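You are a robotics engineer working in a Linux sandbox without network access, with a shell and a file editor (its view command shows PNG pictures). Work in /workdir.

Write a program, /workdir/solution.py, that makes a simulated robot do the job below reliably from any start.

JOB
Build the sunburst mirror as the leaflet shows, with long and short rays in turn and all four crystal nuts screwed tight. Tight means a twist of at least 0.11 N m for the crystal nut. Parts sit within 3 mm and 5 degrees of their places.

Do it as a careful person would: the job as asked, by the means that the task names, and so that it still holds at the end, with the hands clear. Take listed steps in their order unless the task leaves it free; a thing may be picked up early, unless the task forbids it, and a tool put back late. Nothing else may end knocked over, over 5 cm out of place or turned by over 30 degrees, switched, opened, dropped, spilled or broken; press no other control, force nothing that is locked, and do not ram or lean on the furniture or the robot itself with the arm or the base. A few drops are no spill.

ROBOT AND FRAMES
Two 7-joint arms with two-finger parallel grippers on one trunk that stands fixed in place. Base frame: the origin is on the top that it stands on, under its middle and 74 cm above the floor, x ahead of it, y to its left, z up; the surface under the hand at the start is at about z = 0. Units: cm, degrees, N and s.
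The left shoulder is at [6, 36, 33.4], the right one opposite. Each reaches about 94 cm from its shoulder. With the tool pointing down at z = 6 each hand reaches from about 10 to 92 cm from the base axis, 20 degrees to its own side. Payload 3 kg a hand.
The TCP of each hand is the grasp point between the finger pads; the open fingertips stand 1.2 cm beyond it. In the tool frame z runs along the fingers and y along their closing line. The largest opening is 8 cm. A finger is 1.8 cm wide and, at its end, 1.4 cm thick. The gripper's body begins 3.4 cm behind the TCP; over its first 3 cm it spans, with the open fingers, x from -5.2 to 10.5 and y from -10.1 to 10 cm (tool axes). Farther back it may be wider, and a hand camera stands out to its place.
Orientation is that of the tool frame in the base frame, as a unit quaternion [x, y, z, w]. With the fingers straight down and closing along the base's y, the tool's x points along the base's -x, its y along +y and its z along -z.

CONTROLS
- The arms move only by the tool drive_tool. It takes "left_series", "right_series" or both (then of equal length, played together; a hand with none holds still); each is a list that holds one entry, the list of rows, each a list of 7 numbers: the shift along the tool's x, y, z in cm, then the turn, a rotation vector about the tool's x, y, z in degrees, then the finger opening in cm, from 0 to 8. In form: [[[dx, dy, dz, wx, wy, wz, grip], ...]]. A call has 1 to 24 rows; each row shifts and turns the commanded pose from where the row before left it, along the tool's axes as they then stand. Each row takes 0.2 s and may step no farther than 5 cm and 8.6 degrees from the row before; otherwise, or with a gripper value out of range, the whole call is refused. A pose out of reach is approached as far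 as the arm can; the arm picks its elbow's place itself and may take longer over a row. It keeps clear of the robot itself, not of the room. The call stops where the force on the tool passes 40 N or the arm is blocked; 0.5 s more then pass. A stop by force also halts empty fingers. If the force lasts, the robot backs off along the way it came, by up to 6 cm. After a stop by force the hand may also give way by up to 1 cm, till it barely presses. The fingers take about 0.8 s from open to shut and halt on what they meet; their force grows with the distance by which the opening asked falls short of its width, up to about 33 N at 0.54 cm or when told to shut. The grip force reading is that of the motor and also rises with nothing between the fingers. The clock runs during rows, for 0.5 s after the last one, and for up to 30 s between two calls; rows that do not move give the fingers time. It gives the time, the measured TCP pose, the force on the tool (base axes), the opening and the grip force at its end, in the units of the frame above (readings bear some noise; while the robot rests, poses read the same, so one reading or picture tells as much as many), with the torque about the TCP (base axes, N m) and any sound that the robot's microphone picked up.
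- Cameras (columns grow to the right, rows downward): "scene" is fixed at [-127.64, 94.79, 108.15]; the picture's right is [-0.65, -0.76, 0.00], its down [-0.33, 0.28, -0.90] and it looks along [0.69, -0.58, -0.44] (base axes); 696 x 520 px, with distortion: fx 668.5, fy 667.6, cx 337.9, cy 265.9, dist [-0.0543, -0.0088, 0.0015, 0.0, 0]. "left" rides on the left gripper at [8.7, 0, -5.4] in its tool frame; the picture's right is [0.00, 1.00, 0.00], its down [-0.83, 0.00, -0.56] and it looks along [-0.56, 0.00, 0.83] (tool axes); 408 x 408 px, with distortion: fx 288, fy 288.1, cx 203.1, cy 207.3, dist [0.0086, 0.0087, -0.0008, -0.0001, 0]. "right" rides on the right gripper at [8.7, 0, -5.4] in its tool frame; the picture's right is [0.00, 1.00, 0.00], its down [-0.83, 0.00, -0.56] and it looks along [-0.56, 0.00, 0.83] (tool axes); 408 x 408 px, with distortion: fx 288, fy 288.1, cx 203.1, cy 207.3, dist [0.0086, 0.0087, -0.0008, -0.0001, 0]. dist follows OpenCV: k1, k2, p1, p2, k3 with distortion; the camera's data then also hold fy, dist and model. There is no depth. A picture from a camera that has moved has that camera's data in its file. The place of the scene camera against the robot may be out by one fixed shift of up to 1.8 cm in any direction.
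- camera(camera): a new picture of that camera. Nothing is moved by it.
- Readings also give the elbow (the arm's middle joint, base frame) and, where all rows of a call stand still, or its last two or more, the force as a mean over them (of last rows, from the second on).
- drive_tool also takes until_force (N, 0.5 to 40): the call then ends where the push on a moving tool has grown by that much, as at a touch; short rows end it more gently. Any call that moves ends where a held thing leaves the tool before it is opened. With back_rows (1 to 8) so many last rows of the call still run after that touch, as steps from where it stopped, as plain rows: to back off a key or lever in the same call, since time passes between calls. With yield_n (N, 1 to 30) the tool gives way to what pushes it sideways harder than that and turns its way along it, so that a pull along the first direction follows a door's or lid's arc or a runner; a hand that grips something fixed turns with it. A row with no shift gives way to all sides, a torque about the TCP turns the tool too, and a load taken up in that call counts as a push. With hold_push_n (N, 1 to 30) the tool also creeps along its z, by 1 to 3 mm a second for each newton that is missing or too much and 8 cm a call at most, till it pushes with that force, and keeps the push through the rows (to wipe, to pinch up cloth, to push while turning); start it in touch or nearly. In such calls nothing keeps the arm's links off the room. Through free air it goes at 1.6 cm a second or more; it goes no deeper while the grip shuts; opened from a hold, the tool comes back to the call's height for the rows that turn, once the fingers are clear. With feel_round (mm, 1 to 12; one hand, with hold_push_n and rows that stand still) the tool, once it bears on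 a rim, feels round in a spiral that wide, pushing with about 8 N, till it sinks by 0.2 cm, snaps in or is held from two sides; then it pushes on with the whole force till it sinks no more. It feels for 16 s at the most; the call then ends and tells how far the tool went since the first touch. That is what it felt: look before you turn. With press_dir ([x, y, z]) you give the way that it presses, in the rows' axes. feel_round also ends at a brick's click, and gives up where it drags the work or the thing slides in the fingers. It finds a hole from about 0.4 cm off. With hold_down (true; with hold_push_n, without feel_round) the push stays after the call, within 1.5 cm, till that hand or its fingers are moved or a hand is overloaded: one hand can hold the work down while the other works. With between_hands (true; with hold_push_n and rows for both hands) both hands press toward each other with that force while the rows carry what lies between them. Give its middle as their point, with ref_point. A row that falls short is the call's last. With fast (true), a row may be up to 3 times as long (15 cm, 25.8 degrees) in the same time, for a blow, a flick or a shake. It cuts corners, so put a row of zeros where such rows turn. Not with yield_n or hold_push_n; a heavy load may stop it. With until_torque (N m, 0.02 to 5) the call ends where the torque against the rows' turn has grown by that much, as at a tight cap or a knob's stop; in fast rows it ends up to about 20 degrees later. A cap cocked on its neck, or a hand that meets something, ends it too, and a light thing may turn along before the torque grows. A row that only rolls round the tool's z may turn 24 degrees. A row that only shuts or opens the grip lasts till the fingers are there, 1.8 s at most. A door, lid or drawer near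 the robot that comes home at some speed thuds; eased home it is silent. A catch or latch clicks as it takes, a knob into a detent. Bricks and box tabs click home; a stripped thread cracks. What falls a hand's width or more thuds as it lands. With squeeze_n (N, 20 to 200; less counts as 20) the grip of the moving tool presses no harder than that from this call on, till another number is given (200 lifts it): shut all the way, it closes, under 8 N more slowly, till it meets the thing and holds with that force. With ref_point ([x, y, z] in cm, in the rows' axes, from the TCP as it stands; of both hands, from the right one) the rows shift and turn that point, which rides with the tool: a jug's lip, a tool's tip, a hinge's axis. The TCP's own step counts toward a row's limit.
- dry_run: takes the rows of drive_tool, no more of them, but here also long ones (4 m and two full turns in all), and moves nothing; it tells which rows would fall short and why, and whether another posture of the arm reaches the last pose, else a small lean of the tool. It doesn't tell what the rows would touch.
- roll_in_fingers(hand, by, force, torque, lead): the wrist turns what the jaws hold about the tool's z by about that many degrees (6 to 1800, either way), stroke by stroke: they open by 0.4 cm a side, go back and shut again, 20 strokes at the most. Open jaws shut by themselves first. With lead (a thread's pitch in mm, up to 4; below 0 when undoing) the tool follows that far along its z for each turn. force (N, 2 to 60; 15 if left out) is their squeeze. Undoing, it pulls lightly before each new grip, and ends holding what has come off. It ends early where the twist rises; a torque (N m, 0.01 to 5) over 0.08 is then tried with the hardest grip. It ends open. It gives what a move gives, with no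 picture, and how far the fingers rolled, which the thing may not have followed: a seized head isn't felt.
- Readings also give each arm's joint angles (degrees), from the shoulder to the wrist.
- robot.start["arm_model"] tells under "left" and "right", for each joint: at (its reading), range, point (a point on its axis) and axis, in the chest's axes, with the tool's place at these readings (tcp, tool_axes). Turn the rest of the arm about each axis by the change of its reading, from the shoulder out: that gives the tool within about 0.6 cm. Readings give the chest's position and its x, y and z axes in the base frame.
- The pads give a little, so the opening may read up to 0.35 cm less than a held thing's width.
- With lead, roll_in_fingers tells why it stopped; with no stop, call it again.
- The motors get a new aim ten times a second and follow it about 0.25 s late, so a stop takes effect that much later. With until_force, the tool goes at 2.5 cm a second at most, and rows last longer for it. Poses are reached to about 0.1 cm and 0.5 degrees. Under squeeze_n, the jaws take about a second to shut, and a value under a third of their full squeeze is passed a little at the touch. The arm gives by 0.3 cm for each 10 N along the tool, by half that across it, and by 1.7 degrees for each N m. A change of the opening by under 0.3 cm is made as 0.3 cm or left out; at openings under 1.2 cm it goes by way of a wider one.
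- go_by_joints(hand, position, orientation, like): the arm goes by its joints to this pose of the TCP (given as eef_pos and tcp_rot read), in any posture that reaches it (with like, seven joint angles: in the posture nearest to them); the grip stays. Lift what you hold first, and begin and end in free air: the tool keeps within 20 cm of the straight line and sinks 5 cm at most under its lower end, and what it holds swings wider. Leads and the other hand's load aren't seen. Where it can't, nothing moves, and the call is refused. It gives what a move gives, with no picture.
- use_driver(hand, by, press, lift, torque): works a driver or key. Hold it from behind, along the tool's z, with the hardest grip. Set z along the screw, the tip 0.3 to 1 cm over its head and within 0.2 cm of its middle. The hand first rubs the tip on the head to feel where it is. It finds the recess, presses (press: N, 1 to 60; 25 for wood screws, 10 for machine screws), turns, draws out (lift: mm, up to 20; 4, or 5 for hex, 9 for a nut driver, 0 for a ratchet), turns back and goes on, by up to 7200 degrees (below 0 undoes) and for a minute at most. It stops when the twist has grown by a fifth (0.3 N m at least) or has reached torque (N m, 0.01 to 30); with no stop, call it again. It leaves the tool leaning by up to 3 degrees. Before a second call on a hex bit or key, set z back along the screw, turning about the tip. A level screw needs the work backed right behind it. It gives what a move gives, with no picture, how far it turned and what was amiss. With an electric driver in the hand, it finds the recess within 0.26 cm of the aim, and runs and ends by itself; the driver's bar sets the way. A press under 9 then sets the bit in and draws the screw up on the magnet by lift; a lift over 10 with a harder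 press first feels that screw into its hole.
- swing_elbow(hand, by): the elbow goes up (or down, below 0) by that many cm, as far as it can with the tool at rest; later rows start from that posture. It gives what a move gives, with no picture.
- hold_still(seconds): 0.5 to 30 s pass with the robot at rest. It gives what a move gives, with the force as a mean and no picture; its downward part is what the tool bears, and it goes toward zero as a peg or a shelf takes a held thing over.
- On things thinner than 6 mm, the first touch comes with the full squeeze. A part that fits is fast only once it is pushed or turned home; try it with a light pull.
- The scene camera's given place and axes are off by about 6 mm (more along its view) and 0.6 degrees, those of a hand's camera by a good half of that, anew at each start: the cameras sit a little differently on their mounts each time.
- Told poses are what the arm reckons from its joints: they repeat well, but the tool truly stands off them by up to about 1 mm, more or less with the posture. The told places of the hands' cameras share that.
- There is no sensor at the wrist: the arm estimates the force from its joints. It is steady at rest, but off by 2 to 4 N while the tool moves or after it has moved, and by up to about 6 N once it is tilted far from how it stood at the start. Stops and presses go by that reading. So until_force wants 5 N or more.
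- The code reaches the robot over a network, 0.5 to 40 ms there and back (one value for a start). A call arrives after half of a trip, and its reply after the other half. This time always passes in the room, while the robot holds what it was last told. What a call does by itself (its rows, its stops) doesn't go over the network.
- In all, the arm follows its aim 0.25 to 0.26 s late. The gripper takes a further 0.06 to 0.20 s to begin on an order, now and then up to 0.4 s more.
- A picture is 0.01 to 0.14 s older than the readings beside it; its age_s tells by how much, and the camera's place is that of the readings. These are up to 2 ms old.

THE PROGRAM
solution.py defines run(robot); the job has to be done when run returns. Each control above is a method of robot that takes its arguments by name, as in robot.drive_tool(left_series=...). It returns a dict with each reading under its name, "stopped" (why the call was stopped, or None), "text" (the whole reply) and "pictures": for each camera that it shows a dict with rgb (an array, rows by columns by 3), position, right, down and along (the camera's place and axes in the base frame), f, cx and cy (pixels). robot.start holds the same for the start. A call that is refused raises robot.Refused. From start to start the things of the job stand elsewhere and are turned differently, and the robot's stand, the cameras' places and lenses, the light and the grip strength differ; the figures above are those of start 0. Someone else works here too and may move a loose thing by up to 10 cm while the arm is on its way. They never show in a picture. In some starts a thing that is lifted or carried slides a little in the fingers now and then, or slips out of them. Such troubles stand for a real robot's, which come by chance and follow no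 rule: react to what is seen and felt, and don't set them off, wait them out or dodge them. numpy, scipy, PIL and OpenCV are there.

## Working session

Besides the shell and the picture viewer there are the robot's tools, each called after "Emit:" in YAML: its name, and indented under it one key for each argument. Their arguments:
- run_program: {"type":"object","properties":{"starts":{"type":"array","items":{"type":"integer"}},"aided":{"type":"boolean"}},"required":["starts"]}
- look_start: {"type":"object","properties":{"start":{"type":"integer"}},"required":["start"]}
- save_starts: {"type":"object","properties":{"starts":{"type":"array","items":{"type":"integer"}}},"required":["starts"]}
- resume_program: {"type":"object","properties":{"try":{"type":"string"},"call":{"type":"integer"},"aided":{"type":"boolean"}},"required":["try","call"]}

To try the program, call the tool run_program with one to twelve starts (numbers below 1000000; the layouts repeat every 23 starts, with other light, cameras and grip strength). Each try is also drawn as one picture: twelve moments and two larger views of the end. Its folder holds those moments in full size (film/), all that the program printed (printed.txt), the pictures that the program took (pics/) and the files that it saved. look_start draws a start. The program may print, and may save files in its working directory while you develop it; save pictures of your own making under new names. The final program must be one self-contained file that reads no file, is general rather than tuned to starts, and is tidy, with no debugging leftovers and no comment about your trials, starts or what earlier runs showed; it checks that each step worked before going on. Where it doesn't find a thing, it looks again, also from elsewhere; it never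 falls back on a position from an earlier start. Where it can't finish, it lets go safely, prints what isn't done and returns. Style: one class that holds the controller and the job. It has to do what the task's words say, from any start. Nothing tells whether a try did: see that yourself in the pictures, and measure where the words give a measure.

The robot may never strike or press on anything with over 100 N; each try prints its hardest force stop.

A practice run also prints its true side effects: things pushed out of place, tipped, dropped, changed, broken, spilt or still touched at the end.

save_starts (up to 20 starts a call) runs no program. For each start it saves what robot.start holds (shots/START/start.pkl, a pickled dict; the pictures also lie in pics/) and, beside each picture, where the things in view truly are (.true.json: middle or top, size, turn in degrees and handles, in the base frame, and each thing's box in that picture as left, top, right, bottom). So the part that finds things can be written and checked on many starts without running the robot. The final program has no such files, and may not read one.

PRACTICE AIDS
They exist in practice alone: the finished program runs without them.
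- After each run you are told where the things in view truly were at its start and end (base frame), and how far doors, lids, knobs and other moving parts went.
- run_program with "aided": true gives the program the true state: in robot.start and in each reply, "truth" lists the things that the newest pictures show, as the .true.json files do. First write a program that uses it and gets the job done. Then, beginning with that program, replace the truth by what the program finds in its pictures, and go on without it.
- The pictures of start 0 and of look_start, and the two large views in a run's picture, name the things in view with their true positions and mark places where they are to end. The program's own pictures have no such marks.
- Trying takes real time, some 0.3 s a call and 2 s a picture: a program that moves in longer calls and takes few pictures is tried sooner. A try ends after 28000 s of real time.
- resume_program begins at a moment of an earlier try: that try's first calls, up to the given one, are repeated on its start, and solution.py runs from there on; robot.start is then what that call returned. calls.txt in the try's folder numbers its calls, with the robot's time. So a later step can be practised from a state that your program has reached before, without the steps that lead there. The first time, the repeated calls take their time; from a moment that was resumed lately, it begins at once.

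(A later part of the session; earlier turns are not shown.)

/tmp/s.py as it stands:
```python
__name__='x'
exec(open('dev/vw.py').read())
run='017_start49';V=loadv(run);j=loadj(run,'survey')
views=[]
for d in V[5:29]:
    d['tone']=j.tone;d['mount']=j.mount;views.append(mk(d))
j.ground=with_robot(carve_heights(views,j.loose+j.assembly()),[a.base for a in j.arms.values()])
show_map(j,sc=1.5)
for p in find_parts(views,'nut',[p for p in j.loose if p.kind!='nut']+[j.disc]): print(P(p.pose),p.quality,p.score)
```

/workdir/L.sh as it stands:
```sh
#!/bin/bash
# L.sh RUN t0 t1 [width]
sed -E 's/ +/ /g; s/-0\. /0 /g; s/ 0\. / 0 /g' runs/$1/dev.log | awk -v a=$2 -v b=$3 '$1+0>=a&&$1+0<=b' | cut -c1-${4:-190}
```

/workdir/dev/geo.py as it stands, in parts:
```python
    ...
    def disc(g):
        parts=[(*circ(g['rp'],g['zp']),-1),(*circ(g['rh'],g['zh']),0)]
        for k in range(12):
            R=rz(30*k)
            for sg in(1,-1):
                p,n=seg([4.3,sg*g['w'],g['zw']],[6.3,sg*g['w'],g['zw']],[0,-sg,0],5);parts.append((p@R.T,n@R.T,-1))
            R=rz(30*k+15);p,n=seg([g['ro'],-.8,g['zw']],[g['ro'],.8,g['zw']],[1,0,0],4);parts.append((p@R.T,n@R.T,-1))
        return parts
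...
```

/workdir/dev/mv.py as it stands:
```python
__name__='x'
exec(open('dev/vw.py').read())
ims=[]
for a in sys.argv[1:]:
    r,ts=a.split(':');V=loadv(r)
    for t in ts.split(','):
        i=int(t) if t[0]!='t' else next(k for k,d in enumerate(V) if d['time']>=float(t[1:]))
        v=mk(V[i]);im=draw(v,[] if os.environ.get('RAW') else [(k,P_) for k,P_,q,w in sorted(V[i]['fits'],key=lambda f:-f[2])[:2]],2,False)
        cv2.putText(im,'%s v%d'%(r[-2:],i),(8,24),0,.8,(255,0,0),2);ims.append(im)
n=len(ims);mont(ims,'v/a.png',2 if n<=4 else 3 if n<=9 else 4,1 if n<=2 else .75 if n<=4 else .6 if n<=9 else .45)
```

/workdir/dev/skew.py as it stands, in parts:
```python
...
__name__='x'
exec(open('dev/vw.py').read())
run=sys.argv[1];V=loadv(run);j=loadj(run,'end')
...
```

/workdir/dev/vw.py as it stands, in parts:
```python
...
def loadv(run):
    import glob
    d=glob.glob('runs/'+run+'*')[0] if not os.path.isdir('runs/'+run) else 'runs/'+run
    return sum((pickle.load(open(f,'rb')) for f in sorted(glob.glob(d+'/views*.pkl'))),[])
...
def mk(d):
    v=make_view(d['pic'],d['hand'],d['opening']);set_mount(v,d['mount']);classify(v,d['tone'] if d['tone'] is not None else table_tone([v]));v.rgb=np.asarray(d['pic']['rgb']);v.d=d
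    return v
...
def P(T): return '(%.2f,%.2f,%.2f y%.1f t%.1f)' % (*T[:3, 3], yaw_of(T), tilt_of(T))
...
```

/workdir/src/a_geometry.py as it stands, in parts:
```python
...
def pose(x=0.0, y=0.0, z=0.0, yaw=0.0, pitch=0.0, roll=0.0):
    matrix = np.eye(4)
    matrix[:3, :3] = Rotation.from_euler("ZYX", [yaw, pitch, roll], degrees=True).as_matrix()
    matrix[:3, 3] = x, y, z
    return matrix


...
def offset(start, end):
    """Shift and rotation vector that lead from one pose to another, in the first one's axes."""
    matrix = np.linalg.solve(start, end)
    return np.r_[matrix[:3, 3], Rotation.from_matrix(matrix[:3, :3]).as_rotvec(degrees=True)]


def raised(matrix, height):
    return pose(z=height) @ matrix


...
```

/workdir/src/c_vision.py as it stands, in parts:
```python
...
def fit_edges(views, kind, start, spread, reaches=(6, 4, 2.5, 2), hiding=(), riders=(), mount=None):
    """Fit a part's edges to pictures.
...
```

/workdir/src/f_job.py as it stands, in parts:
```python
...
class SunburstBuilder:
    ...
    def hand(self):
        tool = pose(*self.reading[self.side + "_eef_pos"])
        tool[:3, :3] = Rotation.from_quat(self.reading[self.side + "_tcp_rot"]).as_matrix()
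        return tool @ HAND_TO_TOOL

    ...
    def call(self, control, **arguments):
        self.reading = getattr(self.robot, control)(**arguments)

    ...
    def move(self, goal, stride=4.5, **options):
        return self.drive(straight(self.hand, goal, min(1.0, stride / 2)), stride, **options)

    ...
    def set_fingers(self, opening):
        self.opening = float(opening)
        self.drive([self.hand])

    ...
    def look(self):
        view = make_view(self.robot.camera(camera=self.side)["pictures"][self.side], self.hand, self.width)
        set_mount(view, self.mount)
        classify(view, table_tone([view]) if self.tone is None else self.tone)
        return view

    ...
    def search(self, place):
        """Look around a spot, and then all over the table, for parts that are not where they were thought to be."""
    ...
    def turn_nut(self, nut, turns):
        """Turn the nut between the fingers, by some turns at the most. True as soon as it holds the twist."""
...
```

View /workdir/runs/045_start244/film.png

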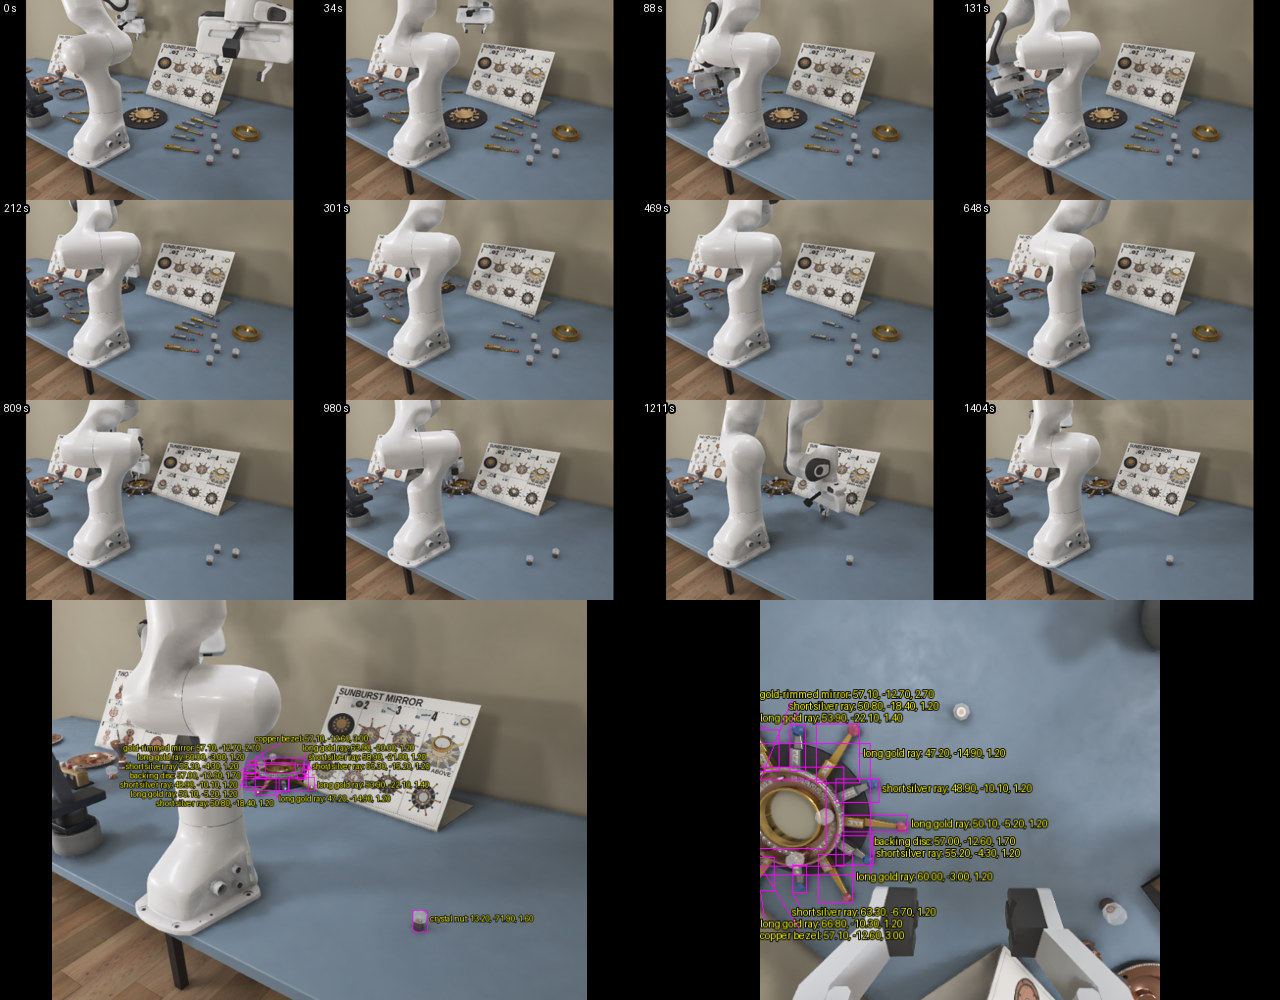

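```bash
cd /workdir && ./L.sh 045_start243 950 1005 210 | cut -c1-210; echo; ./L.sh 045_start244 160 1125 210 | grep "fit disc" | awk '{print $1,$2,$3,$4,$5,$6,$7,$8}' | awk 'NR%4==0' | tail -32
```

```text
 951.6 .563 drive 7 (21.37,-73.51,2.88 y-77.1 t0.2) w3.39 F [-0.9, 0.5, 0.9] T 0.06 q [ 19 -1 153 4 7] 
 952.9 .564 drive 2 (21.37,-73.51,2.87 y-77.1 t0.2) w1.97 F [-1.1, 0.7, 1.1] T 0.06 q [ 19 -1 153 4 7] 
 953.8 .565 drive 2 (21.37,-73.48,3.87 y-77.1 t0.2) w1.97 F [-0.4, 0.8, -2.2] T 0.02 q [ 17 -2 153 3 7] 
 953.8 put_in
 959.3 .566 drive 24 (41.83,-37.86,3.77 y17.6 t0.0) w1.97 F [-0.5, -1.3, -0.4] T 0.07 q [ 15 10 160 -25 -2] 
 964.6 .567 drive 24 (32.99,-2.17,7.16 y96.3 t0.4) w1.97 F [0.0, 0.1, 0.0] T -0.09 q [ 19 40 148 -34 -20] 
 964.6 line_up (5.51,1.48,2.63 y15.0 t0.0) 1.8500000000000005 0.4
 964.6 look v138
 964.6 measure_held v138
 964.6 fit nut q0.84 n38 d [ 0.01 -0.01 0.02 0.09 0.04 -0.22] (32.96,-2.13,4.31 y163.6 t0.4) 
 964.6 fit nut q0.87 n38 d [-0.1 0.25 0.01 0.03 0 -0.26] (32.96,-2.11,4.30 y163.6 t0.4) 
 964.6 fit nut q0.92 n38 d [ 0.11 -0.27 0.02 0.12 0.05 -0.21] (32.97,-2.15,4.31 y163.6 t0.4) 
 964.6 fit disc q0.80 n89 d [ 0.06 -0.08 0 0 0. -0.21] (38.69,-3.64,-0.00 y148.3 t0.0) 
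 964.6 fit disc q0.76 n89 d [-0.27 -0.14 -0.03 0 0.02 0.27] (38.66,-3.56,-0.03 y148.7 t0.0) 
 964.6 fit disc q0.51 n95 d [-0.06 -0.18 0.02 0.01 0 -0.69] (38.50,-3.81,0.02 y147.8 t0.0) 
 964.6 fit disc q0.40 n105 d [-0.05 -0.04 -0.01 0 0. 0.02] (38.75,-4.13,-0.01 y148.5 t0.0) 
 964.6 fit disc q0.45 n84 d [ 0.09 0 -0.01 0 0 -0.57] (38.97,-3.91,-0.01 y147.9 t0.0) 
 964.6 fit disc q0.80 n87 d [ 0.26 0.26 0 0.01 0.01 -0.13] (38.69,-3.64,0.00 y148.4 t0.0) 
 964.6 fit disc q0.79 n89 d [-0.13 0.26 0 0 0. -0.17] (38.69,-3.64,-0.00 y148.3 t0.0) 
 966.1 .569 drive 2 (33.24,-2.00,6.78 y95.8 t0.2) w1.97 F [0.0, -0.3, -0.7] T 0.07 q [ 20 38 147 -36 -19] 
 966.1 line_up (5.51,1.48,2.63 y15.0 t0.0) 1.3000000000000005 0.12
 966.1 look v139
 966.1 measure_held v139
 966.1 fit nut q0.92 n38 d [-0.01 0 0.01 0.06 0.05 -0.22] (33.24,-1.99,3.94 y162.9 t0.4) 
 966.1 fit disc q0.82 n83 d [0 0.01 0 0 0 -0.05] (38.69,-3.65,0.00 y148.2 t0.0) 
 966.1 fit disc q0.41 n80 d [-0.08 -0.1 0.03 0 -0.02 -0.58] (38.47,-3.39,0.03 y147.7 t0.0) 
 966.1 fit disc q0.45 n92 d [-0.12 -0.14 0.01 0 0. -0.35] (38.51,-3.78,0.01 y147.9 t0.0) 
 966.1 fit disc q0.44 n99 d [ 0.03 -0.14 0 0 -0.02 0.21] (38.73,-3.91,0.00 y148.5 t0.0) 
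 966.1 fit disc q0.37 n89 d [-0.02 0.12 0 0.01 0 -0.66] (38.99,-3.97,0.00 y147.6 t0.0) 
 966.1 fit disc q0.72 n76 d [ 0.26 0.22 -0.03 0 0.02 0.71] (38.71,-3.51,-0.03 y149.0 t0.0) 
 966.1 fit disc q0.35 n68 d [-0.05 0.03 0 0. 0 0. ] (38.73,-3.29,0.00 y148.3 t0.0) 
 966.1 sink (5.51,1.48,2.63 y15.0 t0.0)
 968.5 .571 drive 7 (33.19,-2.08,5.93 y96.3 t0.3) w1.96 F [-1.9, 0.1, -8.0] T -0.04 q [ 21 36 147 -39 -17] stopped in row 7 (right hand): the force on the tool changed by as much as was asked; the commanded pos
 968.5 turn_nut nut(33.24,-1.99,3.94 y162.9 t0.4) 5
 989.6 .572 roll_ (33.25,-2.06,6.62 y86.2 t0.2) w0.00 F [-2.6, -0.9, 1.6] T -0.03 q [ 15 -2 149 2 -36] the grip shut on nothing | fingers rolled: 190.0 strokes: 2 stopped: the grip shut on nothing
 989.6 <turn_nut False cpu0
 990.9 .573 drive 2 (33.25,-2.06,6.62 y86.2 t0.2) w3.40 F [-2.7, -0.7, 1.7] T -0.04 q [ 15 -2 149 2 -36] 
 992.2 .574 drive 4 (33.22,-2.12,11.71 y86.2 t0.3) w3.40 F [-0.5, -0.1, -1.0] T 0.11 q [ 6 -2 150 0 -35] 
 992.2 check_seated nut(33.24,-1.99,3.94 y162.9 t0.4)
 992.2 look v140
 992.2 fit disc q0.88 n123 d [-0.11 0.12 -0.05 0.01 0.04 0.44] (38.72,-3.81,-0.05 y148.7 t0.0) 
 992.2 fit nut q0.49 n57 d [ 0.03 0.11 0 0.01 0 -0.08] (33.18,-2.30,2.57 y163.6 t0.0) 
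 992.2 inspect [nut(33.23,-2.01,2.63 y163.2 t0.0)]
 994.3 .576 drive 7 (42.26,-0.27,17.97 y44.7 t25.1) w3.40 F [0.1, -0.2, -0.7] T 0.03 q [ 19 -7 114 3 -2] 
 995.7 .577 drive 2 (42.29,-0.28,17.98 y44.7 t25.0) w8.00 F [0.5, -0.2, 1.0] T 0.01 q [ 19 -7 114 2 -2] 
 995.7 look v141
 995.7 fit disc q0.94 n343 d [-0.01 -0.02 -0.05 0.01 -0.06 0.32] (38.73,-3.80,-0.05 y149.0 t0.1) 
 995.7 fit nut q0.67 n46 d [-0.33 0.21 0 0 0 0.14] (33.51,-2.52,2.58 y164.1 t0.1) 
 997.6 .579 drive 6 (46.84,-5.59,17.96 y76.6 t24.9) w8.00 F [-0.5, -0.6, 0.1] T -0.05 q [ 16 -7 119 -13 -28] 
 998.5 .580 drive 2 (46.84,-5.57,18.00 y76.6 t24.9) w8.00 F [-0.4, -0.5, 0.0] T -0.06 q [ 16 -7 119 -13 -28] 
 998.5 look v142
 998.5 fit disc q0.86 n263 d [ 0.05 0.07 -0.03 0.04 -0.02 -0.01] (38.66,-3.84,-0.03 y149.0 t0.0) 
 998.5 fit nut q0.40 n50 d [-0.02 0.02 0 0 0. 0.21] (33.19,-2.29,2.60 y164.2 t0.0) 
1001.4 .582 drive 11 (37.03,4.25,17.91 y12.0 t24.9) w8.00 F [0.7, -0.2, -0.1] T 0.07 q [ 16 -7 119 17 25] 
1002.3 .583 drive 2 (37.04,4.24,17.91 y12.1 t24.9) w8.00 F [0.6, -0.2, -0.1] T 0.06 q [ 16 -7 119 17 25] 
1002.3 look v143
1002.3 fit disc q0.91 n268 d [-0.06 -0.1 -0.05 -0.01 -0.03 -0.06] (38.76,-3.78,-0.05 y148.9 t0.0) 
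1002.3 fit nut q0.49 n47 d [-0.01 0.02 0 0 0 -0.22] (33.28,-2.22,2.58 y163.7 t0.0) 
1004.0 .585 drive 5 (42.27,-0.28,24.03 y45.0 t24.6) w8.00 F [0.8, 0.4, -0.9] T 0.03 q [ 14 -7 112 2 -2] 
1004.9 .586 drive 2 (42.25,-0.26,24.00 y44.9 t24.7) w8.00 F [0.8, 0.3, -0.9] T 0.05 q [ 14 -7 112 2 -2] 
1004.9 look v144
1004.9 fit disc q0.94 n370 d [ 0.03 0.04 -0.04 0.01 -0.04 0.08] (38.71,-3.79,-0.04 y149.0 t0.0) 
1004.9 fit nut q0.62 n40 d [-0.2 0.14 0 0 0 0.04] (33.39,-2.41,2.59 y164.0 t0.0) 
1004.9 add nut
1004.9 pick nut(16.82,-72.39,0.00 y2.7 t0.0)
1004.9 turn_to (16.82,-72.39,0.00 y2.7 t0.0)
1004.9 rise

265.2 fit disc q0.92 n113 d [0.08 0.13
303.3 fit disc q0.99 n135 d [-0.02 -0.03
360.1 fit disc q1.00 n138 d [-0.03 0
384.8 fit disc q0.00 n0 d [ 0
420.9 fit disc q0.95 n94 d [ 0.01
444.3 fit disc q0.99 n84 d [-0.01 0
471.2 fit disc q0.98 n107 d [ 0.07
523.9 fit disc q0.95 n88 d [-0.09 -0.17
562.4 fit disc q0.94 n94 d [ 0.03
595.6 fit disc q0.00 n0 d [ 0
595.6 fit disc q0.00 n0 d [ 0
628.7 fit disc q0.00 n0 d [ 0
646.7 fit disc q0.93 n70 d [-0.1 -0.06
692.8 fit disc q0.81 n304 d [-0.06 -0.06
692.8 fit disc q0.34 n326 d [ 0.12
694.2 fit disc q0.39 n232 d [ 0.02
694.2 fit disc q0.70 n260 d [ 0.18
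700.7 fit disc q0.83 n346 d [-0.21 -0.33
700.7 fit disc q0.83 n346 d [-0.21 0.36
743.0 fit disc q0.78 n111 d [-0.42 -0.1
743.0 fit disc q0.82 n112 d [ 0.15
744.4 fit disc q0.41 n102 d [-0.06 0.07
744.4 fit disc q0.41 n106 d [ 0.06
750.2 fit disc q0.38 n151 d [-0.08 -0.1
778.0 fit disc q0.81 n132 d [ 0.07
778.0 fit disc q0.81 n134 d [ 0.46
779.4 fit disc q0.48 n128 d [-0.16 0
779.4 fit disc q0.36 n114 d [0 0.06
958.6 fit disc q0.81 n91 d [-0.04 0.01
958.6 fit disc q0.38 n94 d [ 0.15
1095.5 fit disc q0.84 n181 d [-0.37 0.05
1095.5 fit disc q0.44 n175 d [ 0.01
```

```bash
cd /workdir && export OMP_NUM_THREADS=1 OPENBLAS_NUM_THREADS=1 && ./L.sh 045_start244 160 1125 210 | grep -E "fit disc q(0.[89]|1)" | sed -E 's/d \[.*\]//' | awk '{k=substr($6,1,3); if (k!=p) print; p=k}'; python dev/mv.py 045_start243:139,140,141,144
```

```text
 176.8 fit disc q0.96 n372  (50.76,-0.97,0.02 y131.6 t0.0) 
 188.9 fit disc q0.98 n293 
 207.9 fit disc q0.90 n125  (50.75,-0.84,0.03 y131.3 t0.1) 
 728.0 fit disc q0.84 n63  (57.02,-12.64,0.00 y131.2 t0.0) 
```

View /workdir/v/a.png

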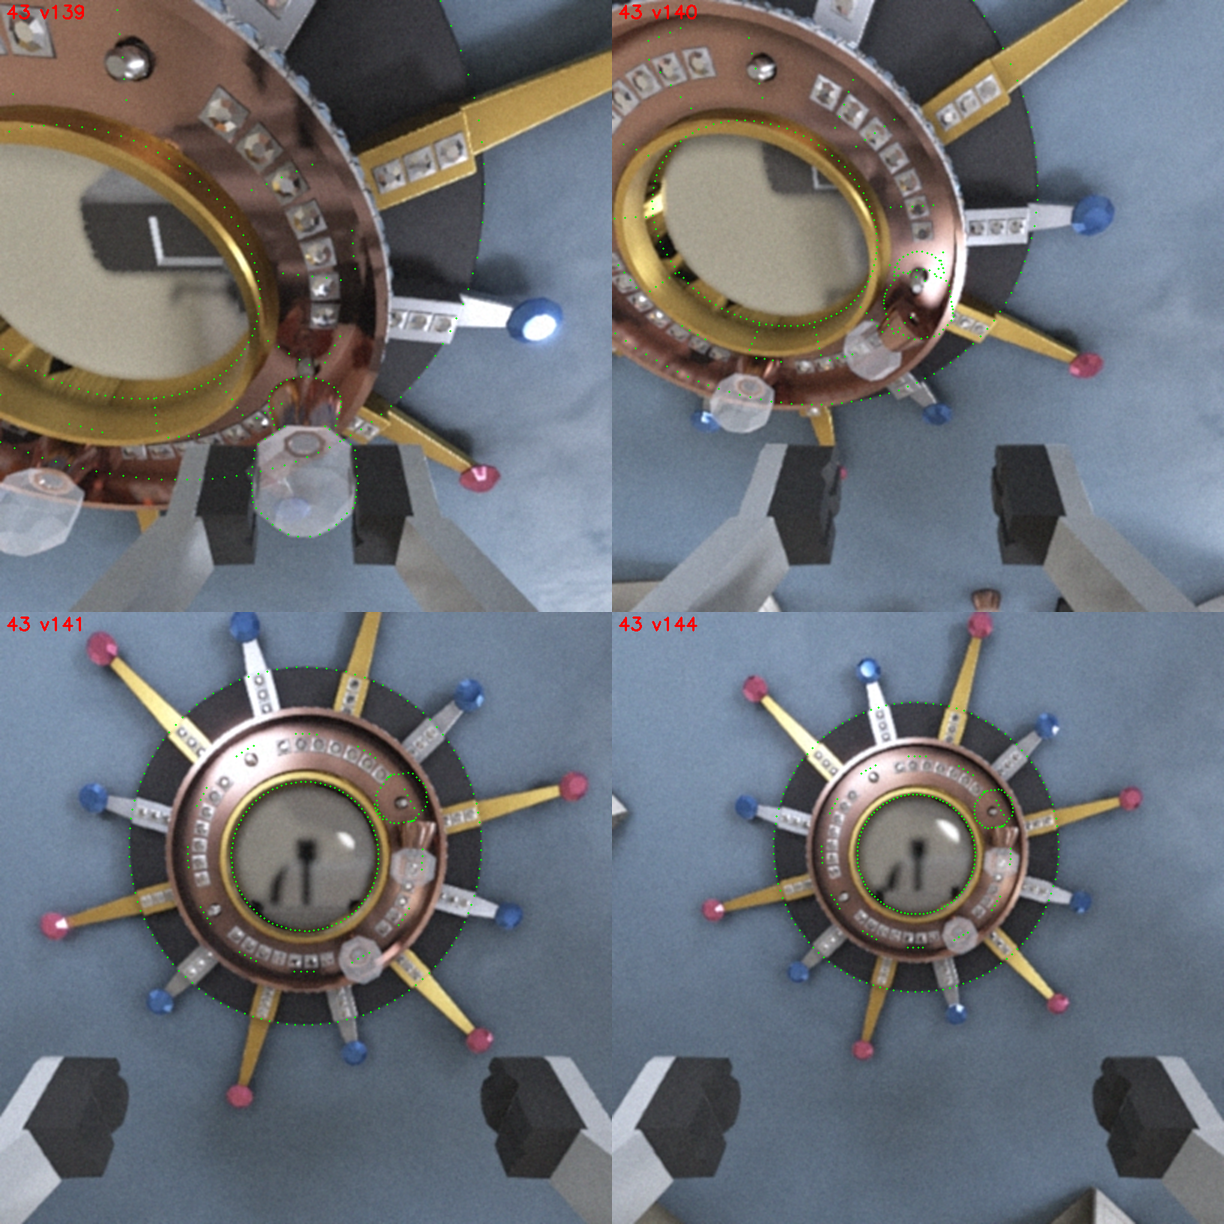

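```bash
cd /workdir && ./L.sh 045_start244 692 730 200 | grep -vE "fit .* q0.[0-5]" | cut -c1-170 | head -70; cat > /tmp/b.py <<'E'
import re,glob
rows=[]
for f in sorted(glob.glob('runs/0[2-9]*/dev.log')):
    L=[re.sub(' +',' ',l) for l in open(f)]
    for i,l in enumerate(L):
        if re.search(r' turn_nut .* 5$',l.strip()) and i+1<len(L) and 'roll_' in L[i+1]:
            a=re.search(r'\(([-\d.]+),([-\d.]+),([-\d.]+) .*F \[(.*?)\]',L[i-1]);b=re.search(r'\(([-\d.]+),([-\d.]+),([-\d.]+) .*F \[(.*?)\]',L[i+1])
            if a and b: rows.append((float(a[4].split(',')[2]),float(a[3]),float(b[3])-float(a[3]),'stopped' in L[i-1],f[5:17]))
rows.sort();print(len(rows))
for r in rows[:14]+rows[-6:]: print('%.1f z%.2f dz%.2f %s %s'%r)
E
python /tmp/b.py
```

```text
 692.8 .455 drive 3 (51.64,-5.10,6.46 y11.0 t0.2) w0.35 F [1.5, 1.5, 0.0] T -0.04 q [ 28 12 126 -12 32] 
 692.8 line_up (0.00,0.00,1.93 y-60.0 t0.0) 2.5500000000000007 0.4
 692.8 look v113
 692.8 measure_held v113
 692.8 fit mirror q0.79 n62 d [-0.04 -0.05 -0.03 -0.5 -0.81 0 ] (50.87,-1.04,4.62 y71.0 t1.2) 
 692.8 fit mirror q0.89 n64 d [-0.01 -0.08 -0.19 0.07 0 0. ] (50.91,-1.02,4.46 y71.0 t0.2) 
 692.8 fit disc q0.81 n304 d [-0.06 -0.06 0.02 -0.01 0 -0.06] (50.83,-0.95,0.02 y131.2 t0.0) 
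 692.8 fit disc q0.81 n304 d [ 0.14 0.28 0.02 -0.01 0 -0.08] (50.84,-0.95,0.02 y131.2 t0.0) 
 694.2 .457 drive 2 (51.57,-5.09,5.99 y11.5 t0.1) w0.35 F [-0.4, 0.1, -1.7] T 0.02 q [ 28 12 126 -12 31] 
 694.2 line_up (0.00,0.00,1.93 y-60.0 t0.0) 2.000000000000001 0.12
 694.2 look v114
 694.2 measure_held v114
 694.2 fit mirror q0.86 n64 d [ 0.03 0.01 0 0 0.06 0 ] (50.81,-0.99,3.99 y71.5 t0.0) 
 694.2 fit disc q0.80 n262 d [ 0.03 -0.01 0.03 0 0 0. ] (50.81,-0.92,0.03 y131.2 t0.0) 
 694.2 fit disc q0.70 n260 d [ 0.18 0.24 -0.03 -0.03 -0.01 -0.21] (50.93,-0.89,-0.03 y131.0 t0.0) 
 694.2 sink (0.00,0.00,1.93 y-60.0 t0.0)
 698.2 .459 drive 15 (51.63,-5.05,3.93 y11.1 t0.0) w0.35 F [0.1, 1.8, 3.9] T 0.07 q [ 31 10 125 -13 32] 
 698.2 look v115
 698.2 fit mirror q0.86 n64 d [-0.02 -0.09 -0.01 0.02 0.03 0 ] (50.89,-0.97,1.95 y71.2 t0.0) 
 698.2 <sink True cpu0
 699.4 .461 drive 2 (51.63,-5.08,3.84 y11.1 t0.0) w1.36 F [0.7, 1.6, 1.4] T 0.18 q [ 31 10 125 -13 32] 
 700.7 .462 drive 4 (51.57,-5.11,8.80 y11.1 t0.0) w1.36 F [1.5, 0.5, 0.1] T 0.07 q [ 24 13 127 -11 30] 
 700.7 check_seated mirror(50.81,-0.99,3.99 y71.5 t0.0)
 700.7 look v116
 700.7 fit disc q0.83 n346 d [-0.01 0.01 0.02 -0.03 -0.01 -0.01] (50.81,-0.93,0.02 y131.2 t0.0) 
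 700.7 fit disc q0.83 n346 d [-0.21 -0.33 0.02 -0.03 -0.02 -0.01] (50.81,-0.94,0.02 y131.2 t0.0) 
 700.7 fit disc q0.83 n346 d [ 0.19 0.36 0.02 -0.03 -0.01 -0.01] (50.81,-0.93,0.02 y131.2 t0.0) 
 700.7 fit disc q0.83 n346 d [-0.21 0.36 0.02 -0.03 -0.02 -0.01] (50.81,-0.93,0.02 y131.2 t0.0) 
 700.7 fit mirror q0.86 n133 d [-0.01 -0.07 -0.01 0.03 0.05 0 ] (50.87,-0.96,1.94 y71.2 t0.0) 
 700.7 add bezel
 700.7 pick bezel(28.34,13.54,0.00 y29.7 t0.0)
 700.7 turn_to (28.34,13.54,0.00 y29.7 t0.0)
 702.1 .464 drive 2 (51.56,-5.10,8.78 y11.1 t0.0) w1.36 F [1.5, 0.2, 0.0] T 0.06 q [ 24 13 127 -11 30] 
 704.9 .465 drive 11 (21.44,13.62,8.06 y89.9 t0.2) w1.36 F [0.7, 2.0, 1.3] T 0.04 q [ 26 32 132 -28 3] 
 704.9 recognise bezel(28.34,13.54,0.00 y29.7 t0.0)
 704.9 look v117
 704.9 <recognise True cpu0
 704.9 close_on bezel(28.29,13.67,0.00 y29.4 t0.0) (-6.03,3.48,2.00 y60.0 t0.0)
 705.9 .467 drive 2 (21.33,13.80,4.19 y89.3 t0.2) w1.36 F [-0.5, 0.9, 2.0] T 0.03 q [ 31 27 130 -33 7] 
 707.8 .468 drive 7 (21.30,13.69,1.98 y89.4 t0.4) w1.36 F [0.4, 1.8, 1.2] T 0.12 q [ 35 26 129 -36 9] 
 709.0 .469 drive 2 (21.29,13.69,1.98 y89.4 t0.4) w0.39 F [0.2, 2.1, 1.0] T 0.14 q [ 35 26 129 -36 9] 
 710.1 .470 drive 3 (21.31,13.73,3.51 y89.4 t0.5) w0.39 F [0.6, 0.9, 0.6] T -0.07 q [ 32 28 130 -34 8] 
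 710.1 put_in
 714.1 .471 drive 17 (49.39,5.94,6.53 y11.0 t0.4) w0.35 F [-0.5, 5.4, 0.6] T 0.08 q [ 34 12 115 -12 41] 
 714.1 line_up (0.00,0.00,2.23 y180.0 t0.0) 2.2500000000000004 0.4
 714.1 look v118
 714.1 measure_held v118
 714.1 <measure_held False cpu0
 714.1 <line_up False cpu0
 714.1 park
 718.6 .473 drive 17 (36.59,-17.07,3.62 y-17.9 t0.6) w0.35 F [1.3, 0.2, -1.2] T 0.02 q [ 14 2 161 -9 57] 
 718.6 look v119
 718.6 measure_held v119
 718.6 fit bezel q0.71 n107 d [ 0.02 0.18 -0.23 0.68 -0.09 -0.68] (34.30,-23.59,1.53 y-78.6 t0.8) 
 719.7 .475 drive 2 (36.73,-16.99,3.61 y-17.1 t0.5) w0.35 F [1.7, 0.2, 0.3] T 0.06 q [ 15 4 160 -8 54] 
 721.7 .476 drive 8 (36.72,-17.13,2.54 y-17.5 t0.6) w0.35 F [0.5, 1.1, 0.5] T 0.08 q [ 17 3 160 -8 55] stopped in row 7 (right hand): the force on the tool changed by as 
 722.8 .477 drive 2 (36.68,-17.08,2.51 y-17.5 t1.0) w1.44 F [0.9, 0.8, 1.3] T 0.04 q [ 17 3 160 -8 55] 
 723.9 .478 drive 3 (36.62,-17.12,7.49 y-17.5 t1.0) w1.44 F [2.1, 1.6, 1.5] T 0.14 q [ 6 9 162 -2 51] 
 723.9 find_disc
 726.5 .479 drive 10 (54.69,2.16,22.09 y38.0 t24.6) w1.44 F [1.5, 1.1, 0.7] T -0.04 q [35 17 83 -8 5] 
 728.0 .480 drive 2 (54.69,2.16,22.09 y38.0 t24.6) w8.00 F [1.7, 1.4, 0.3] T -0.03 q [35 17 83 -8 5] 
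 728.0 look v120
 728.0 fit disc q0.84 n63 d [ 0.32 0.06 0 0. 0 0 ] (57.02,-12.64,0.00 y131.2 t0.0) 
 728.0 fit disc q0.94 n434 d [ 0.02 -0.01 0.02 0.02 0 -0.18] (57.01,-12.62,0.02 y132.0 t0.0) 
 728.0 add bezel
 728.0 pick bezel(34.45,-23.57,0.00 y-78.0 t0.0)
 728.0 turn_to (34.45,-23.57,0.00 y-78.0 t0.0)
209
-8.0 z5.93 dz0.69 True 045_start243
-3.9 z5.97 dz0.16 True 045_start245
-1.8 z5.93 dz-0.15 True 024_start205
-1.4 z5.89 dz0.00 True 045_start242
-1.4 z5.93 dz-0.01 True 036_start215
-1.4 z5.94 dz-0.12 True 024_start208
-1.3 z5.79 dz0.04 True 045_start242
-1.2 z5.84 dz-0.06 True 036_start215
-1.1 z5.93 dz-0.08 True 045_start241
-1.1 z5.93 dz-0.02 False 041_start229
-1.0 z5.91 dz-0.10 True 036_start220
-0.9 z5.89 dz-0.14 True 045_start245
-0.9 z5.89 dz-0.09 False 041_start225
-0.9 z5.94 dz-0.05 True 041_start225
4.2 z5.85 dz-0.08 True 036_start212
4.2 z5.99 dz-0.08 False 041_start233
4.3 z5.92 dz-0.26 False 045_start243
4.4 z5.96 dz-0.10 False 028_start119
4.7 z6.01 dz-0.05 True 036_start212
4.8 z5.91 dz-0.07 False 045_start237
```

```bash
cd /workdir && export OMP_NUM_THREADS=1 OPENBLAS_NUM_THREADS=1 && python dev/mv.py 045_start244:117,118,119,120; sed -n 470,472p runs/045_start244/calls.txt | cut -c1-300; grep -n "^ *57[0-2]" runs/045_start243/calls.txt | cut -c1-200; cat dev/m9.py
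```

```text
470 621.6 s drive_tool
471 621.7 s dry_run
472 623.9 s drive_tool
570:570 728.4 s drive_tool
571:571 728.5 s camera
572:572 729.9 s drive_tool
_g=grasps
def main(j):
    global grasps
    j.mirages=[];j.missed=[];t0=j.reading['time']
    j.ground=with_robot(j.ground,j.arm,j.arms['right'])
    try:
        n=j.loose[0];say([(round(c),np.round(polar(j.arm,n.pose@g)[3:5])) for c,g in j.free_grasps(n,j.obstacles([n]))])
        if j.pick(n): j.park()
        for pitch in (34,34,28,34):
            n=j.loose[0]
            grasps=lambda k:[(c,g) for c,g in _g(k) if c==15+pitch]
            ok=j.pick(n);grasps=_g
            if ok: j.park()
    finally:
        checkpoint(j,'last');j.withdraw()
```

View /workdir/v/a.png

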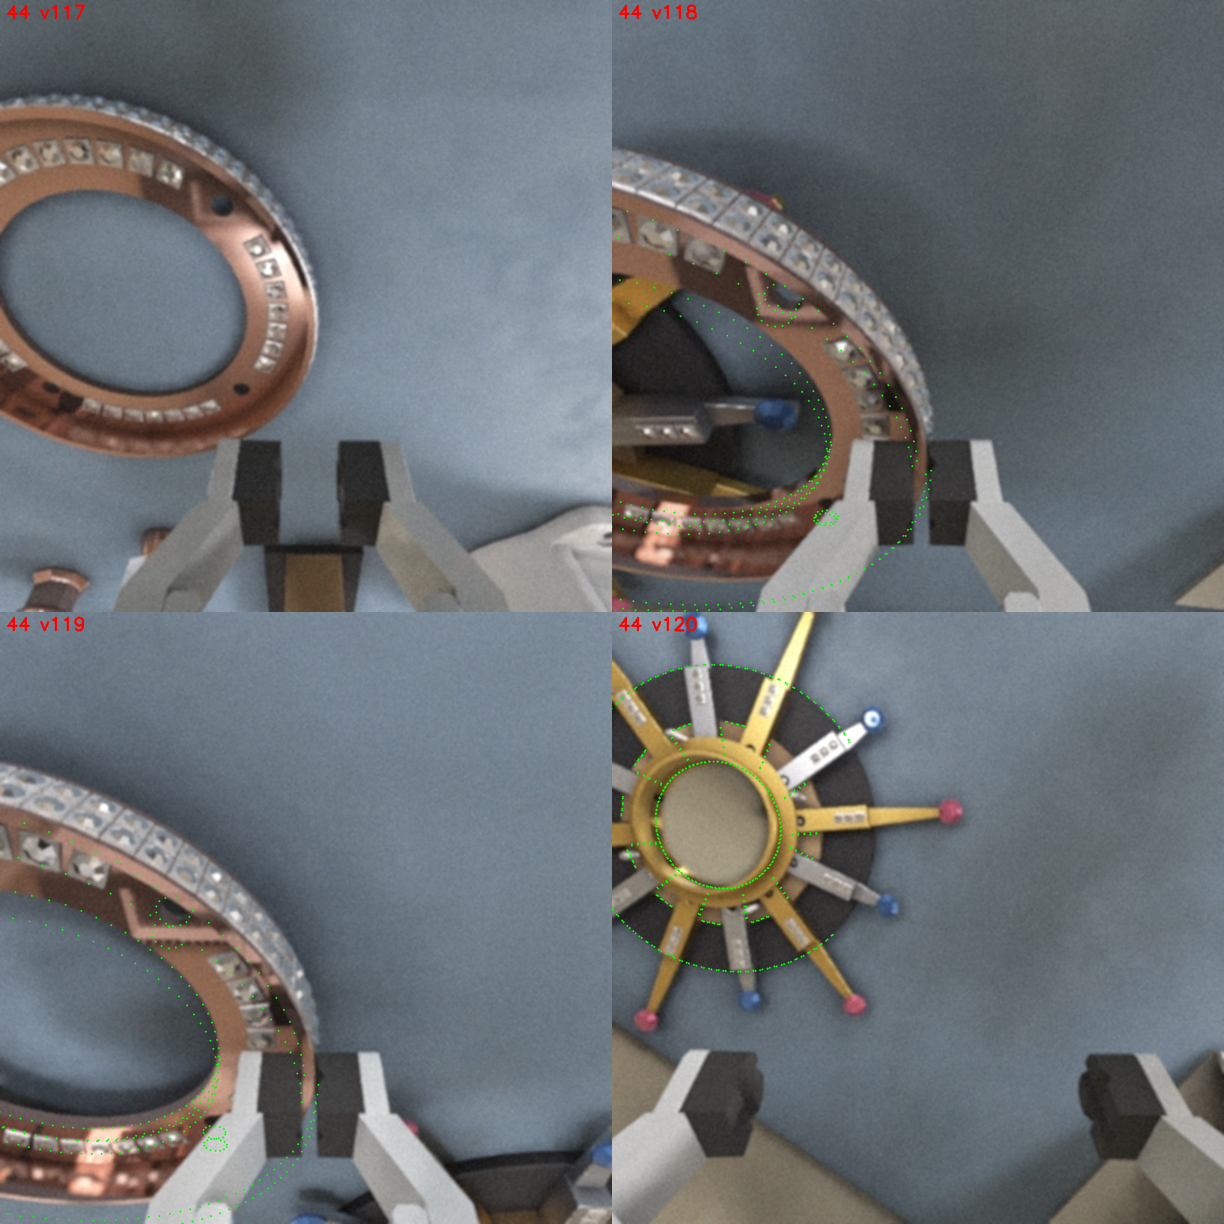

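```bash
cd /workdir && export OMP_NUM_THREADS=1 OPENBLAS_NUM_THREADS=1 && cat > /tmp/b.py <<'E'
import re,glob
rows=[];n=0
nom={'long':1.5,'short':1.5,'mirror':1.85,'bezel':2.0,'nut':2.9}
for f in sorted(glob.glob('runs/0[2-9]*/dev.log')):
    if not re.search(r'0(24|36|41|45)_',f): continue
    L=[re.sub(' +',' ',l.strip()) for l in open(f)]
    for i,l in enumerate(L):
        if ' line_up ' in l and l.endswith(' 0.4'):
            h=re.search(r'\(([-\d.]+),([-\d.]+),([-\d.]+) y[-\d.]+ t([\d.]+)',L[i-1]);best=None;k=i+3
            while ' fit ' in L[k] and 'disc' not in L[k]:
                m=re.search(r'fit (\w+).* q([\d.]+) .*\(([-\d.]+),([-\d.]+),([-\d.]+) y[-\d.]+ t([\d.]+)',L[k]);k+=1
                if m and(best is None or float(m[2])>float(best[2])): best=m
            if h and best and float(h[4])<3:
                n+=1;dz=float(best[5])+nom[best[1]]-float(h[3])
                if abs(dz)>0.17 or float(best[6])>2 or float(best[2])<0.62: rows.append((best[1],round(dz,2),float(best[6]),float(best[2]),f[5:17],l.split()[0]))
print(n)
for r in sorted(rows): print(*r)
__name__='x'
exec(open('dev/vw.py').read())
V=loadv('045_start244')
for i in (118,119):
    v=mk(V[i]);g=np.linalg.inv(pose(-6.03,3.48,2,60));out=[]
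    for dx,dz,r in itertools.product((0,.5,-.5),(0,-.3,-.6),(0,3,6)):
        f=fit_edges([v],'bezel',v.hand@pose(dx,0,dz-0.5,0,0,r)@pose(z=.5)@g,(0.3,0.3,0.3,3,3,2),(10,6,4,2.5,2));out.append((f.quality,dx,dz,r,f.pose))
    for o in sorted(out,key=lambda o:-o[0])[:2]: print(i,np.round(o[:4],2),offset(v.hand,o[4]@np.linalg.inv(g)),P(o[4]))
E
python /tmp/b.py
```

```text
782
bezel -0.19 1.9 0.85 036_start219 898.9
bezel -0.11 0.3 0.5 045_start244 714.1
long -0.4 0.3 0.83 045_start241 406.3
long -0.35 3.0 0.92 024_start202 496.3
long -0.32 0.5 0.92 024_start207 334.5
long -0.3 0.4 0.96 024_start206 283.3
long -0.22 0.5 0.87 041_start230 494.0
long -0.21 0.2 0.93 024_start210 396.6
long -0.18 0.2 0.96 036_start220 418.1
long -0.18 0.4 0.95 045_start247 494.0
long -0.08 2.8 0.88 036_start219 438.5
long -0.04 2.7 0.83 036_start218 430.8
long -0.01 2.2 0.93 045_start237 281.8
long 0.03 2.5 1.0 045_start241 445.5
long 0.03 3.0 0.85 024_start208 371.3
long 0.06 2.5 0.97 045_start247 579.6
long 0.1 2.1 0.92 045_start236 318.0
long 0.19 0.2 0.91 024_start211 254.9
mirror -0.38 0.2 0.94 024_start203 835.7
mirror -0.16 3.5 0.78 036_start218 941.9
mirror -0.1 2.7 0.9 036_start217 779.9
nut -0.01 0.3 0.58 041_start231 920.3
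short -0.74 1.8 0.85 045_start247 873.4
short -0.63 6.0 0.86 041_start229 613.4
short -0.54 8.2 0.88 041_start232 621.5
short -0.52 8.7 0.87 024_start206 683.1
short -0.49 7.4 0.72 041_start224 877.6
short -0.49 9.0 0.87 024_start201 836.2
short -0.33 0.3 0.98 036_start223 757.5
short -0.33 0.5 0.98 045_start240 707.9
short -0.3 0.6 0.96 036_start214 747.0
short -0.3 0.8 0.96 024_start200 691.1
short -0.28 0.4 0.96 024_start203 634.3
short -0.27 0.2 0.98 045_start246 719.1
short -0.26 0.5 0.8 045_start241 830.9
short -0.25 0.5 0.94 041_start232 460.4
short -0.23 1.8 0.83 036_start219 676.2
short -0.21 2.1 0.85 024_start200 562.7
short -0.19 2.3 0.8 045_start241 612.0
short -0.18 2.0 0.85 024_start210 665.3
118 [ 0.93  0.   -0.3   3.  ] [ 0.07 -0.05 -0.47  1.94  1.82 -0.89] (50.62,-0.88,3.79 y-49.9 t2.7)
118 [0.92 0.   0.   6.  ] [ 0.07 -0.06 -0.47  2.05  1.75 -0.86] (50.63,-0.88,3.78 y-49.8 t2.8)
119 [ 0.91  0.   -0.6   0.  ] [ 0.08 -0.01 -0.47 -0.12  1.37 -0.87] (34.36,-23.71,1.24 y-78.8 t1.5)
119 [ 0.89  0.   -0.3   3.  ] [ 0.09 -0.02 -0.48 -0.05  1.28 -0.81] (34.38,-23.72,1.22 y-78.8 t1.3)
```

```bash
cd /workdir && grep -E " (966.1|968.5|989.6) s" runs/045_start243/calls.txt; ls runs/045_start243/*.pkl runs/045_start244/*.pkl; tail -1 runs/045_start243/calls.txt runs/045_start244/calls.txt 2>/dev/null || (tail -n1 runs/045_start243/calls.txt; tail -n1 runs/045_start244/calls.txt); cat dev/m5.py; cat build.py; sed -n 1,200p dev/wrap.py | tail -40
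```

```text
650 966.1 s drive_tool
651 966.1 s camera
652 968.5 s drive_tool
653 989.6 s roll_in_fingers
runs/045_start243/state_end_815.pkl
runs/045_start243/state_last_814.pkl
runs/045_start243/views00.pkl
runs/045_start243/views01.pkl
runs/045_start243/views02.pkl
runs/045_start243/views03.pkl
runs/045_start244/state_end_828.pkl
runs/045_start244/state_last_827.pkl
runs/045_start244/views00.pkl
runs/045_start244/views01.pkl
runs/045_start244/views02.pkl
934 1869.5 s drive_tool
951 1404.1 s drive_tool
def main(j):
    try: j.build()
    finally:
        if j.ground is not None: checkpoint(j,'last')
        j.withdraw()
import sys,glob,base64,zlib
s=''.join(open(f).read() for f in sorted(glob.glob('src/[a-z]_*.py')))
if len(sys.argv)>1:
    s+='\n\nimport base64,zlib\nRESUME=%s\n'%('zlib.decompress(base64.b64decode(%r))'%base64.b64encode(zlib.compress(open(sys.argv[2],'rb').read())) if len(sys.argv)>2 else None)
    s+="TRACED='survey search find_disc calibrate_close recognise free_up clear_away pick park draw_out slide_disc choose_spot put_in line_up add rise check_seated turn_nut tighten turn_to roll_over dismiss close_on search_around take_strays inspect measure_held sink'.split()\n"
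    s+=open('dev/wrap.py').read()+open('dev/%s.py'%sys.argv[1]).read()
open('solution.py','w').write(s);compile(s,'solution.py','exec')
        note += ' | ' + ' '.join(l for l in r['text'].split('\n') if not l.startswith(('left_', 'right_', 'chest', 'head', 'time', 'right joints', 'left joints')))
    say('.%d %s' % (JOB[0].calls, control[:5]), len(k[s + '_series'][0]) if control == 'drive_tool' else '', P(self.hand), 'w%.2f' % self.width, 'F', r[s + '_force'], 'T', r[s + '_wrist_torque'][2], 'q', np.round(r[s + '_joint angles']).astype(int)[[1, 2, 3, 4, 6]], note)
SunburstBuilder.call = call
_look = SunburstBuilder.look
def look(self):
    v = _look(self); v.number = len(VIEWS); JOB[0].calls += 1
    VIEWS.append(dict(pic=PIC[0]['pictures'][self.side], hand=v.hand, opening=v.opening, mount=self.mount, tone=self.tone, fits=[], truth=PIC[0].get('truth'), time=self.reading['time'],
                      held=self.held and SimpleNamespace(**vars(self.held)), disc=self.disc and self.disc.pose, fitted=[SimpleNamespace(**vars(p)) for p in self.fitted], loose=[SimpleNamespace(**vars(p)) for p in self.loose]))
    say('look v%d' % v.number, )
    return v
SunburstBuilder.look = look
_fit = fit_edges
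def fit_edges(views, kind, start, *a, **k):
    f = _fit(views, kind, start, *a, **k); who = sys._getframe(1).f_code.co_name
    if who not in ('fit_rough', 'calibrate') or sys._getframe(2).f_code.co_name in ('<genexpr>', 'calibrate_close') and (who == 'calibrate' or a[0][5] == 8):
        say('fit', kind, 'q%.2f n%d' % (f.quality, f.count), 'd', offset(start, f.pose), P(f.pose), '' if f.mount is None else offset(np.eye(4), f.mount))
        for v in views: VIEWS[v.number]['fits'].append((kind, f.pose, f.quality, who))
    return f
import sys
PIC = [None]
def checkpoint(job, name):
    state = {k: v for k, v in vars(job).items() if k not in ('robot', 'reading') and not callable(v)}
    pickle.dump(state, open('state_%s_%d.pkl' % (name, job.calls), 'wb')); say('CHECKPOINT', name, job.calls)
def run(robot):
    class Proxy:
        def __getattr__(s, n): return getattr(robot, n)
        def camera(s, **k): PIC[0] = robot.camera(**k); return PIC[0]
    job = SunburstBuilder.__new__(SunburstBuilder)
    if RESUME:
        vars(job).update(pickle.loads(RESUME)); job.robot = Proxy(); job.reading = robot.start
    else:
        job.__init__(Proxy()); job.calls = 0
    JOB[0] = job
    try: main(job)
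    except Exception:
        say(traceback.format_exc()); print(traceback.format_exc().strip().split('\n')[-1][:120])
    finally:
        print('t', job.reading['time'], 'fitted', len(job.fitted), 'cpu %.0f' % time.process_time())
        for n in range(0, len(VIEWS), 60): pickle.dump(VIEWS[n:n + 60], open('views%02d.pkl' % (n // 60), 'wb'))
        if job.ground is not None: checkpoint(job, 'end')
```

```bash
cd /workdir && cat > dev/m9.py <<'E'
def main(j):
    nut=[p for p in j.fitted if p.kind=='nut'][1];nut.turned=0;j.opening=0
    j.disc.pose=pose(38.69,-3.65,0,148.2)
    j.call('hold_still',seconds=0.5);j.call('hold_still',seconds=1)
    j.set_fingers(3.4);j.look()
    j.turn_nut(nut,2);j.move(raised(j.hand,5));j.look()
E
python build.py m9 runs/045_start243/state_end_815.pkl
```

```text
(no output)
```

Emit:
resume_program:
  try: "045_start243"
  call: 652

```text
start 243: the program ran to its end; ended at 1022 s after 10 calls; force stops 0; side effects: none; picture: runs/046_start243/film.png
truly, at the start (base frame, cm): backing disc middle [30.9, -32.1, 1.7], turned -102.0 degrees; long gold ray middle [18.1, -6.8, 0.6], turned 71.0 degrees; short silver ray middle [11.5, -20.3, 0.6], turned 57.0 degrees; long gold ray middle [26.8, -7.2, 0.6], turned 94.0 degrees; short silver ray middle [32.2, -14.1, 0.6], turned 69.0 degrees; long gold ray middle [47.4, -11.8, 0.6], turned 98.0 degrees; short silver ray middle [38.1, -11.5, 0.6], turned 76.0 degrees; long gold ray middle [9.9, -56.2, 0.6], turned -69.0 degrees; short silver ray middle [22.7, -57.5, 0.6], turned -90.0 degrees; long gold ray middle [17.2, -54.3, 0.6], turned -108.0 degrees; short silver ray middle [32.5, -54.1, 0.6], turned -94.0 degrees; long gold ray middle [36.7, -57.6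, 0.6], turned -92.0 degrees; short silver ray middle [41.9, -51.0, 0.6], turned -97.0 degrees; gold-rimmed mirror middle [35.3, -72.6, 0.8], turned -74.0 degrees; copper bezel middle [37.9, 11.9, 0.8], turned -125.0 degrees; crystal nut middle [27.1, -60.7, 1.6], turned -79.0 degrees
truly, at the end (base frame, cm): backing disc middle [38.7, -3.8, 1.7], turned -121.0 degrees; long gold ray middle [47.3, -8.9, 1.2], turned -30.0 degrees; short silver ray middle [30.2, -3.7, 1.2], turned 179.0 degrees; long gold ray middle [39.0, 6.3, 1.2], turned 89.0 degrees; long gold ray middle [47.5, 1.1, 1.2], turned 29.0 degrees; short silver ray middle [43.1, 3.5, 1.2], turned 59.0 degrees; long gold ray middle [29.9, -8.6, 1.2], turned -151.0 degrees; short silver ray middle [34.6, 3.7, 1.2], turned 119.0 degrees; long gold ray middle [30.1, 1.3, 1.2], turned 149.0 degrees; short silver ray middle [42.9, -11.3, 1.2], turned -61.0 degrees; long gold ray middle [38.6, -13.8, 1.2], turned -91.0 degrees; short silver ray middle [34.3, -11.3, 1.2], turned -121.0 degrees; gold-rimmed mirror middle [38.8, -3.8, 2.7], turned 14.0 degrees; copper bezel middle [38.6, -3.8, 3.0], turned -121.0 degrees; crystal nut middle [40.3, 1.7, 4.2], turned 6.0 degrees; crystal nut middle [33.2, -2.2, 4.4], turned 73.0 degrees
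t 1022.3 fitted 18 cpu 1
```

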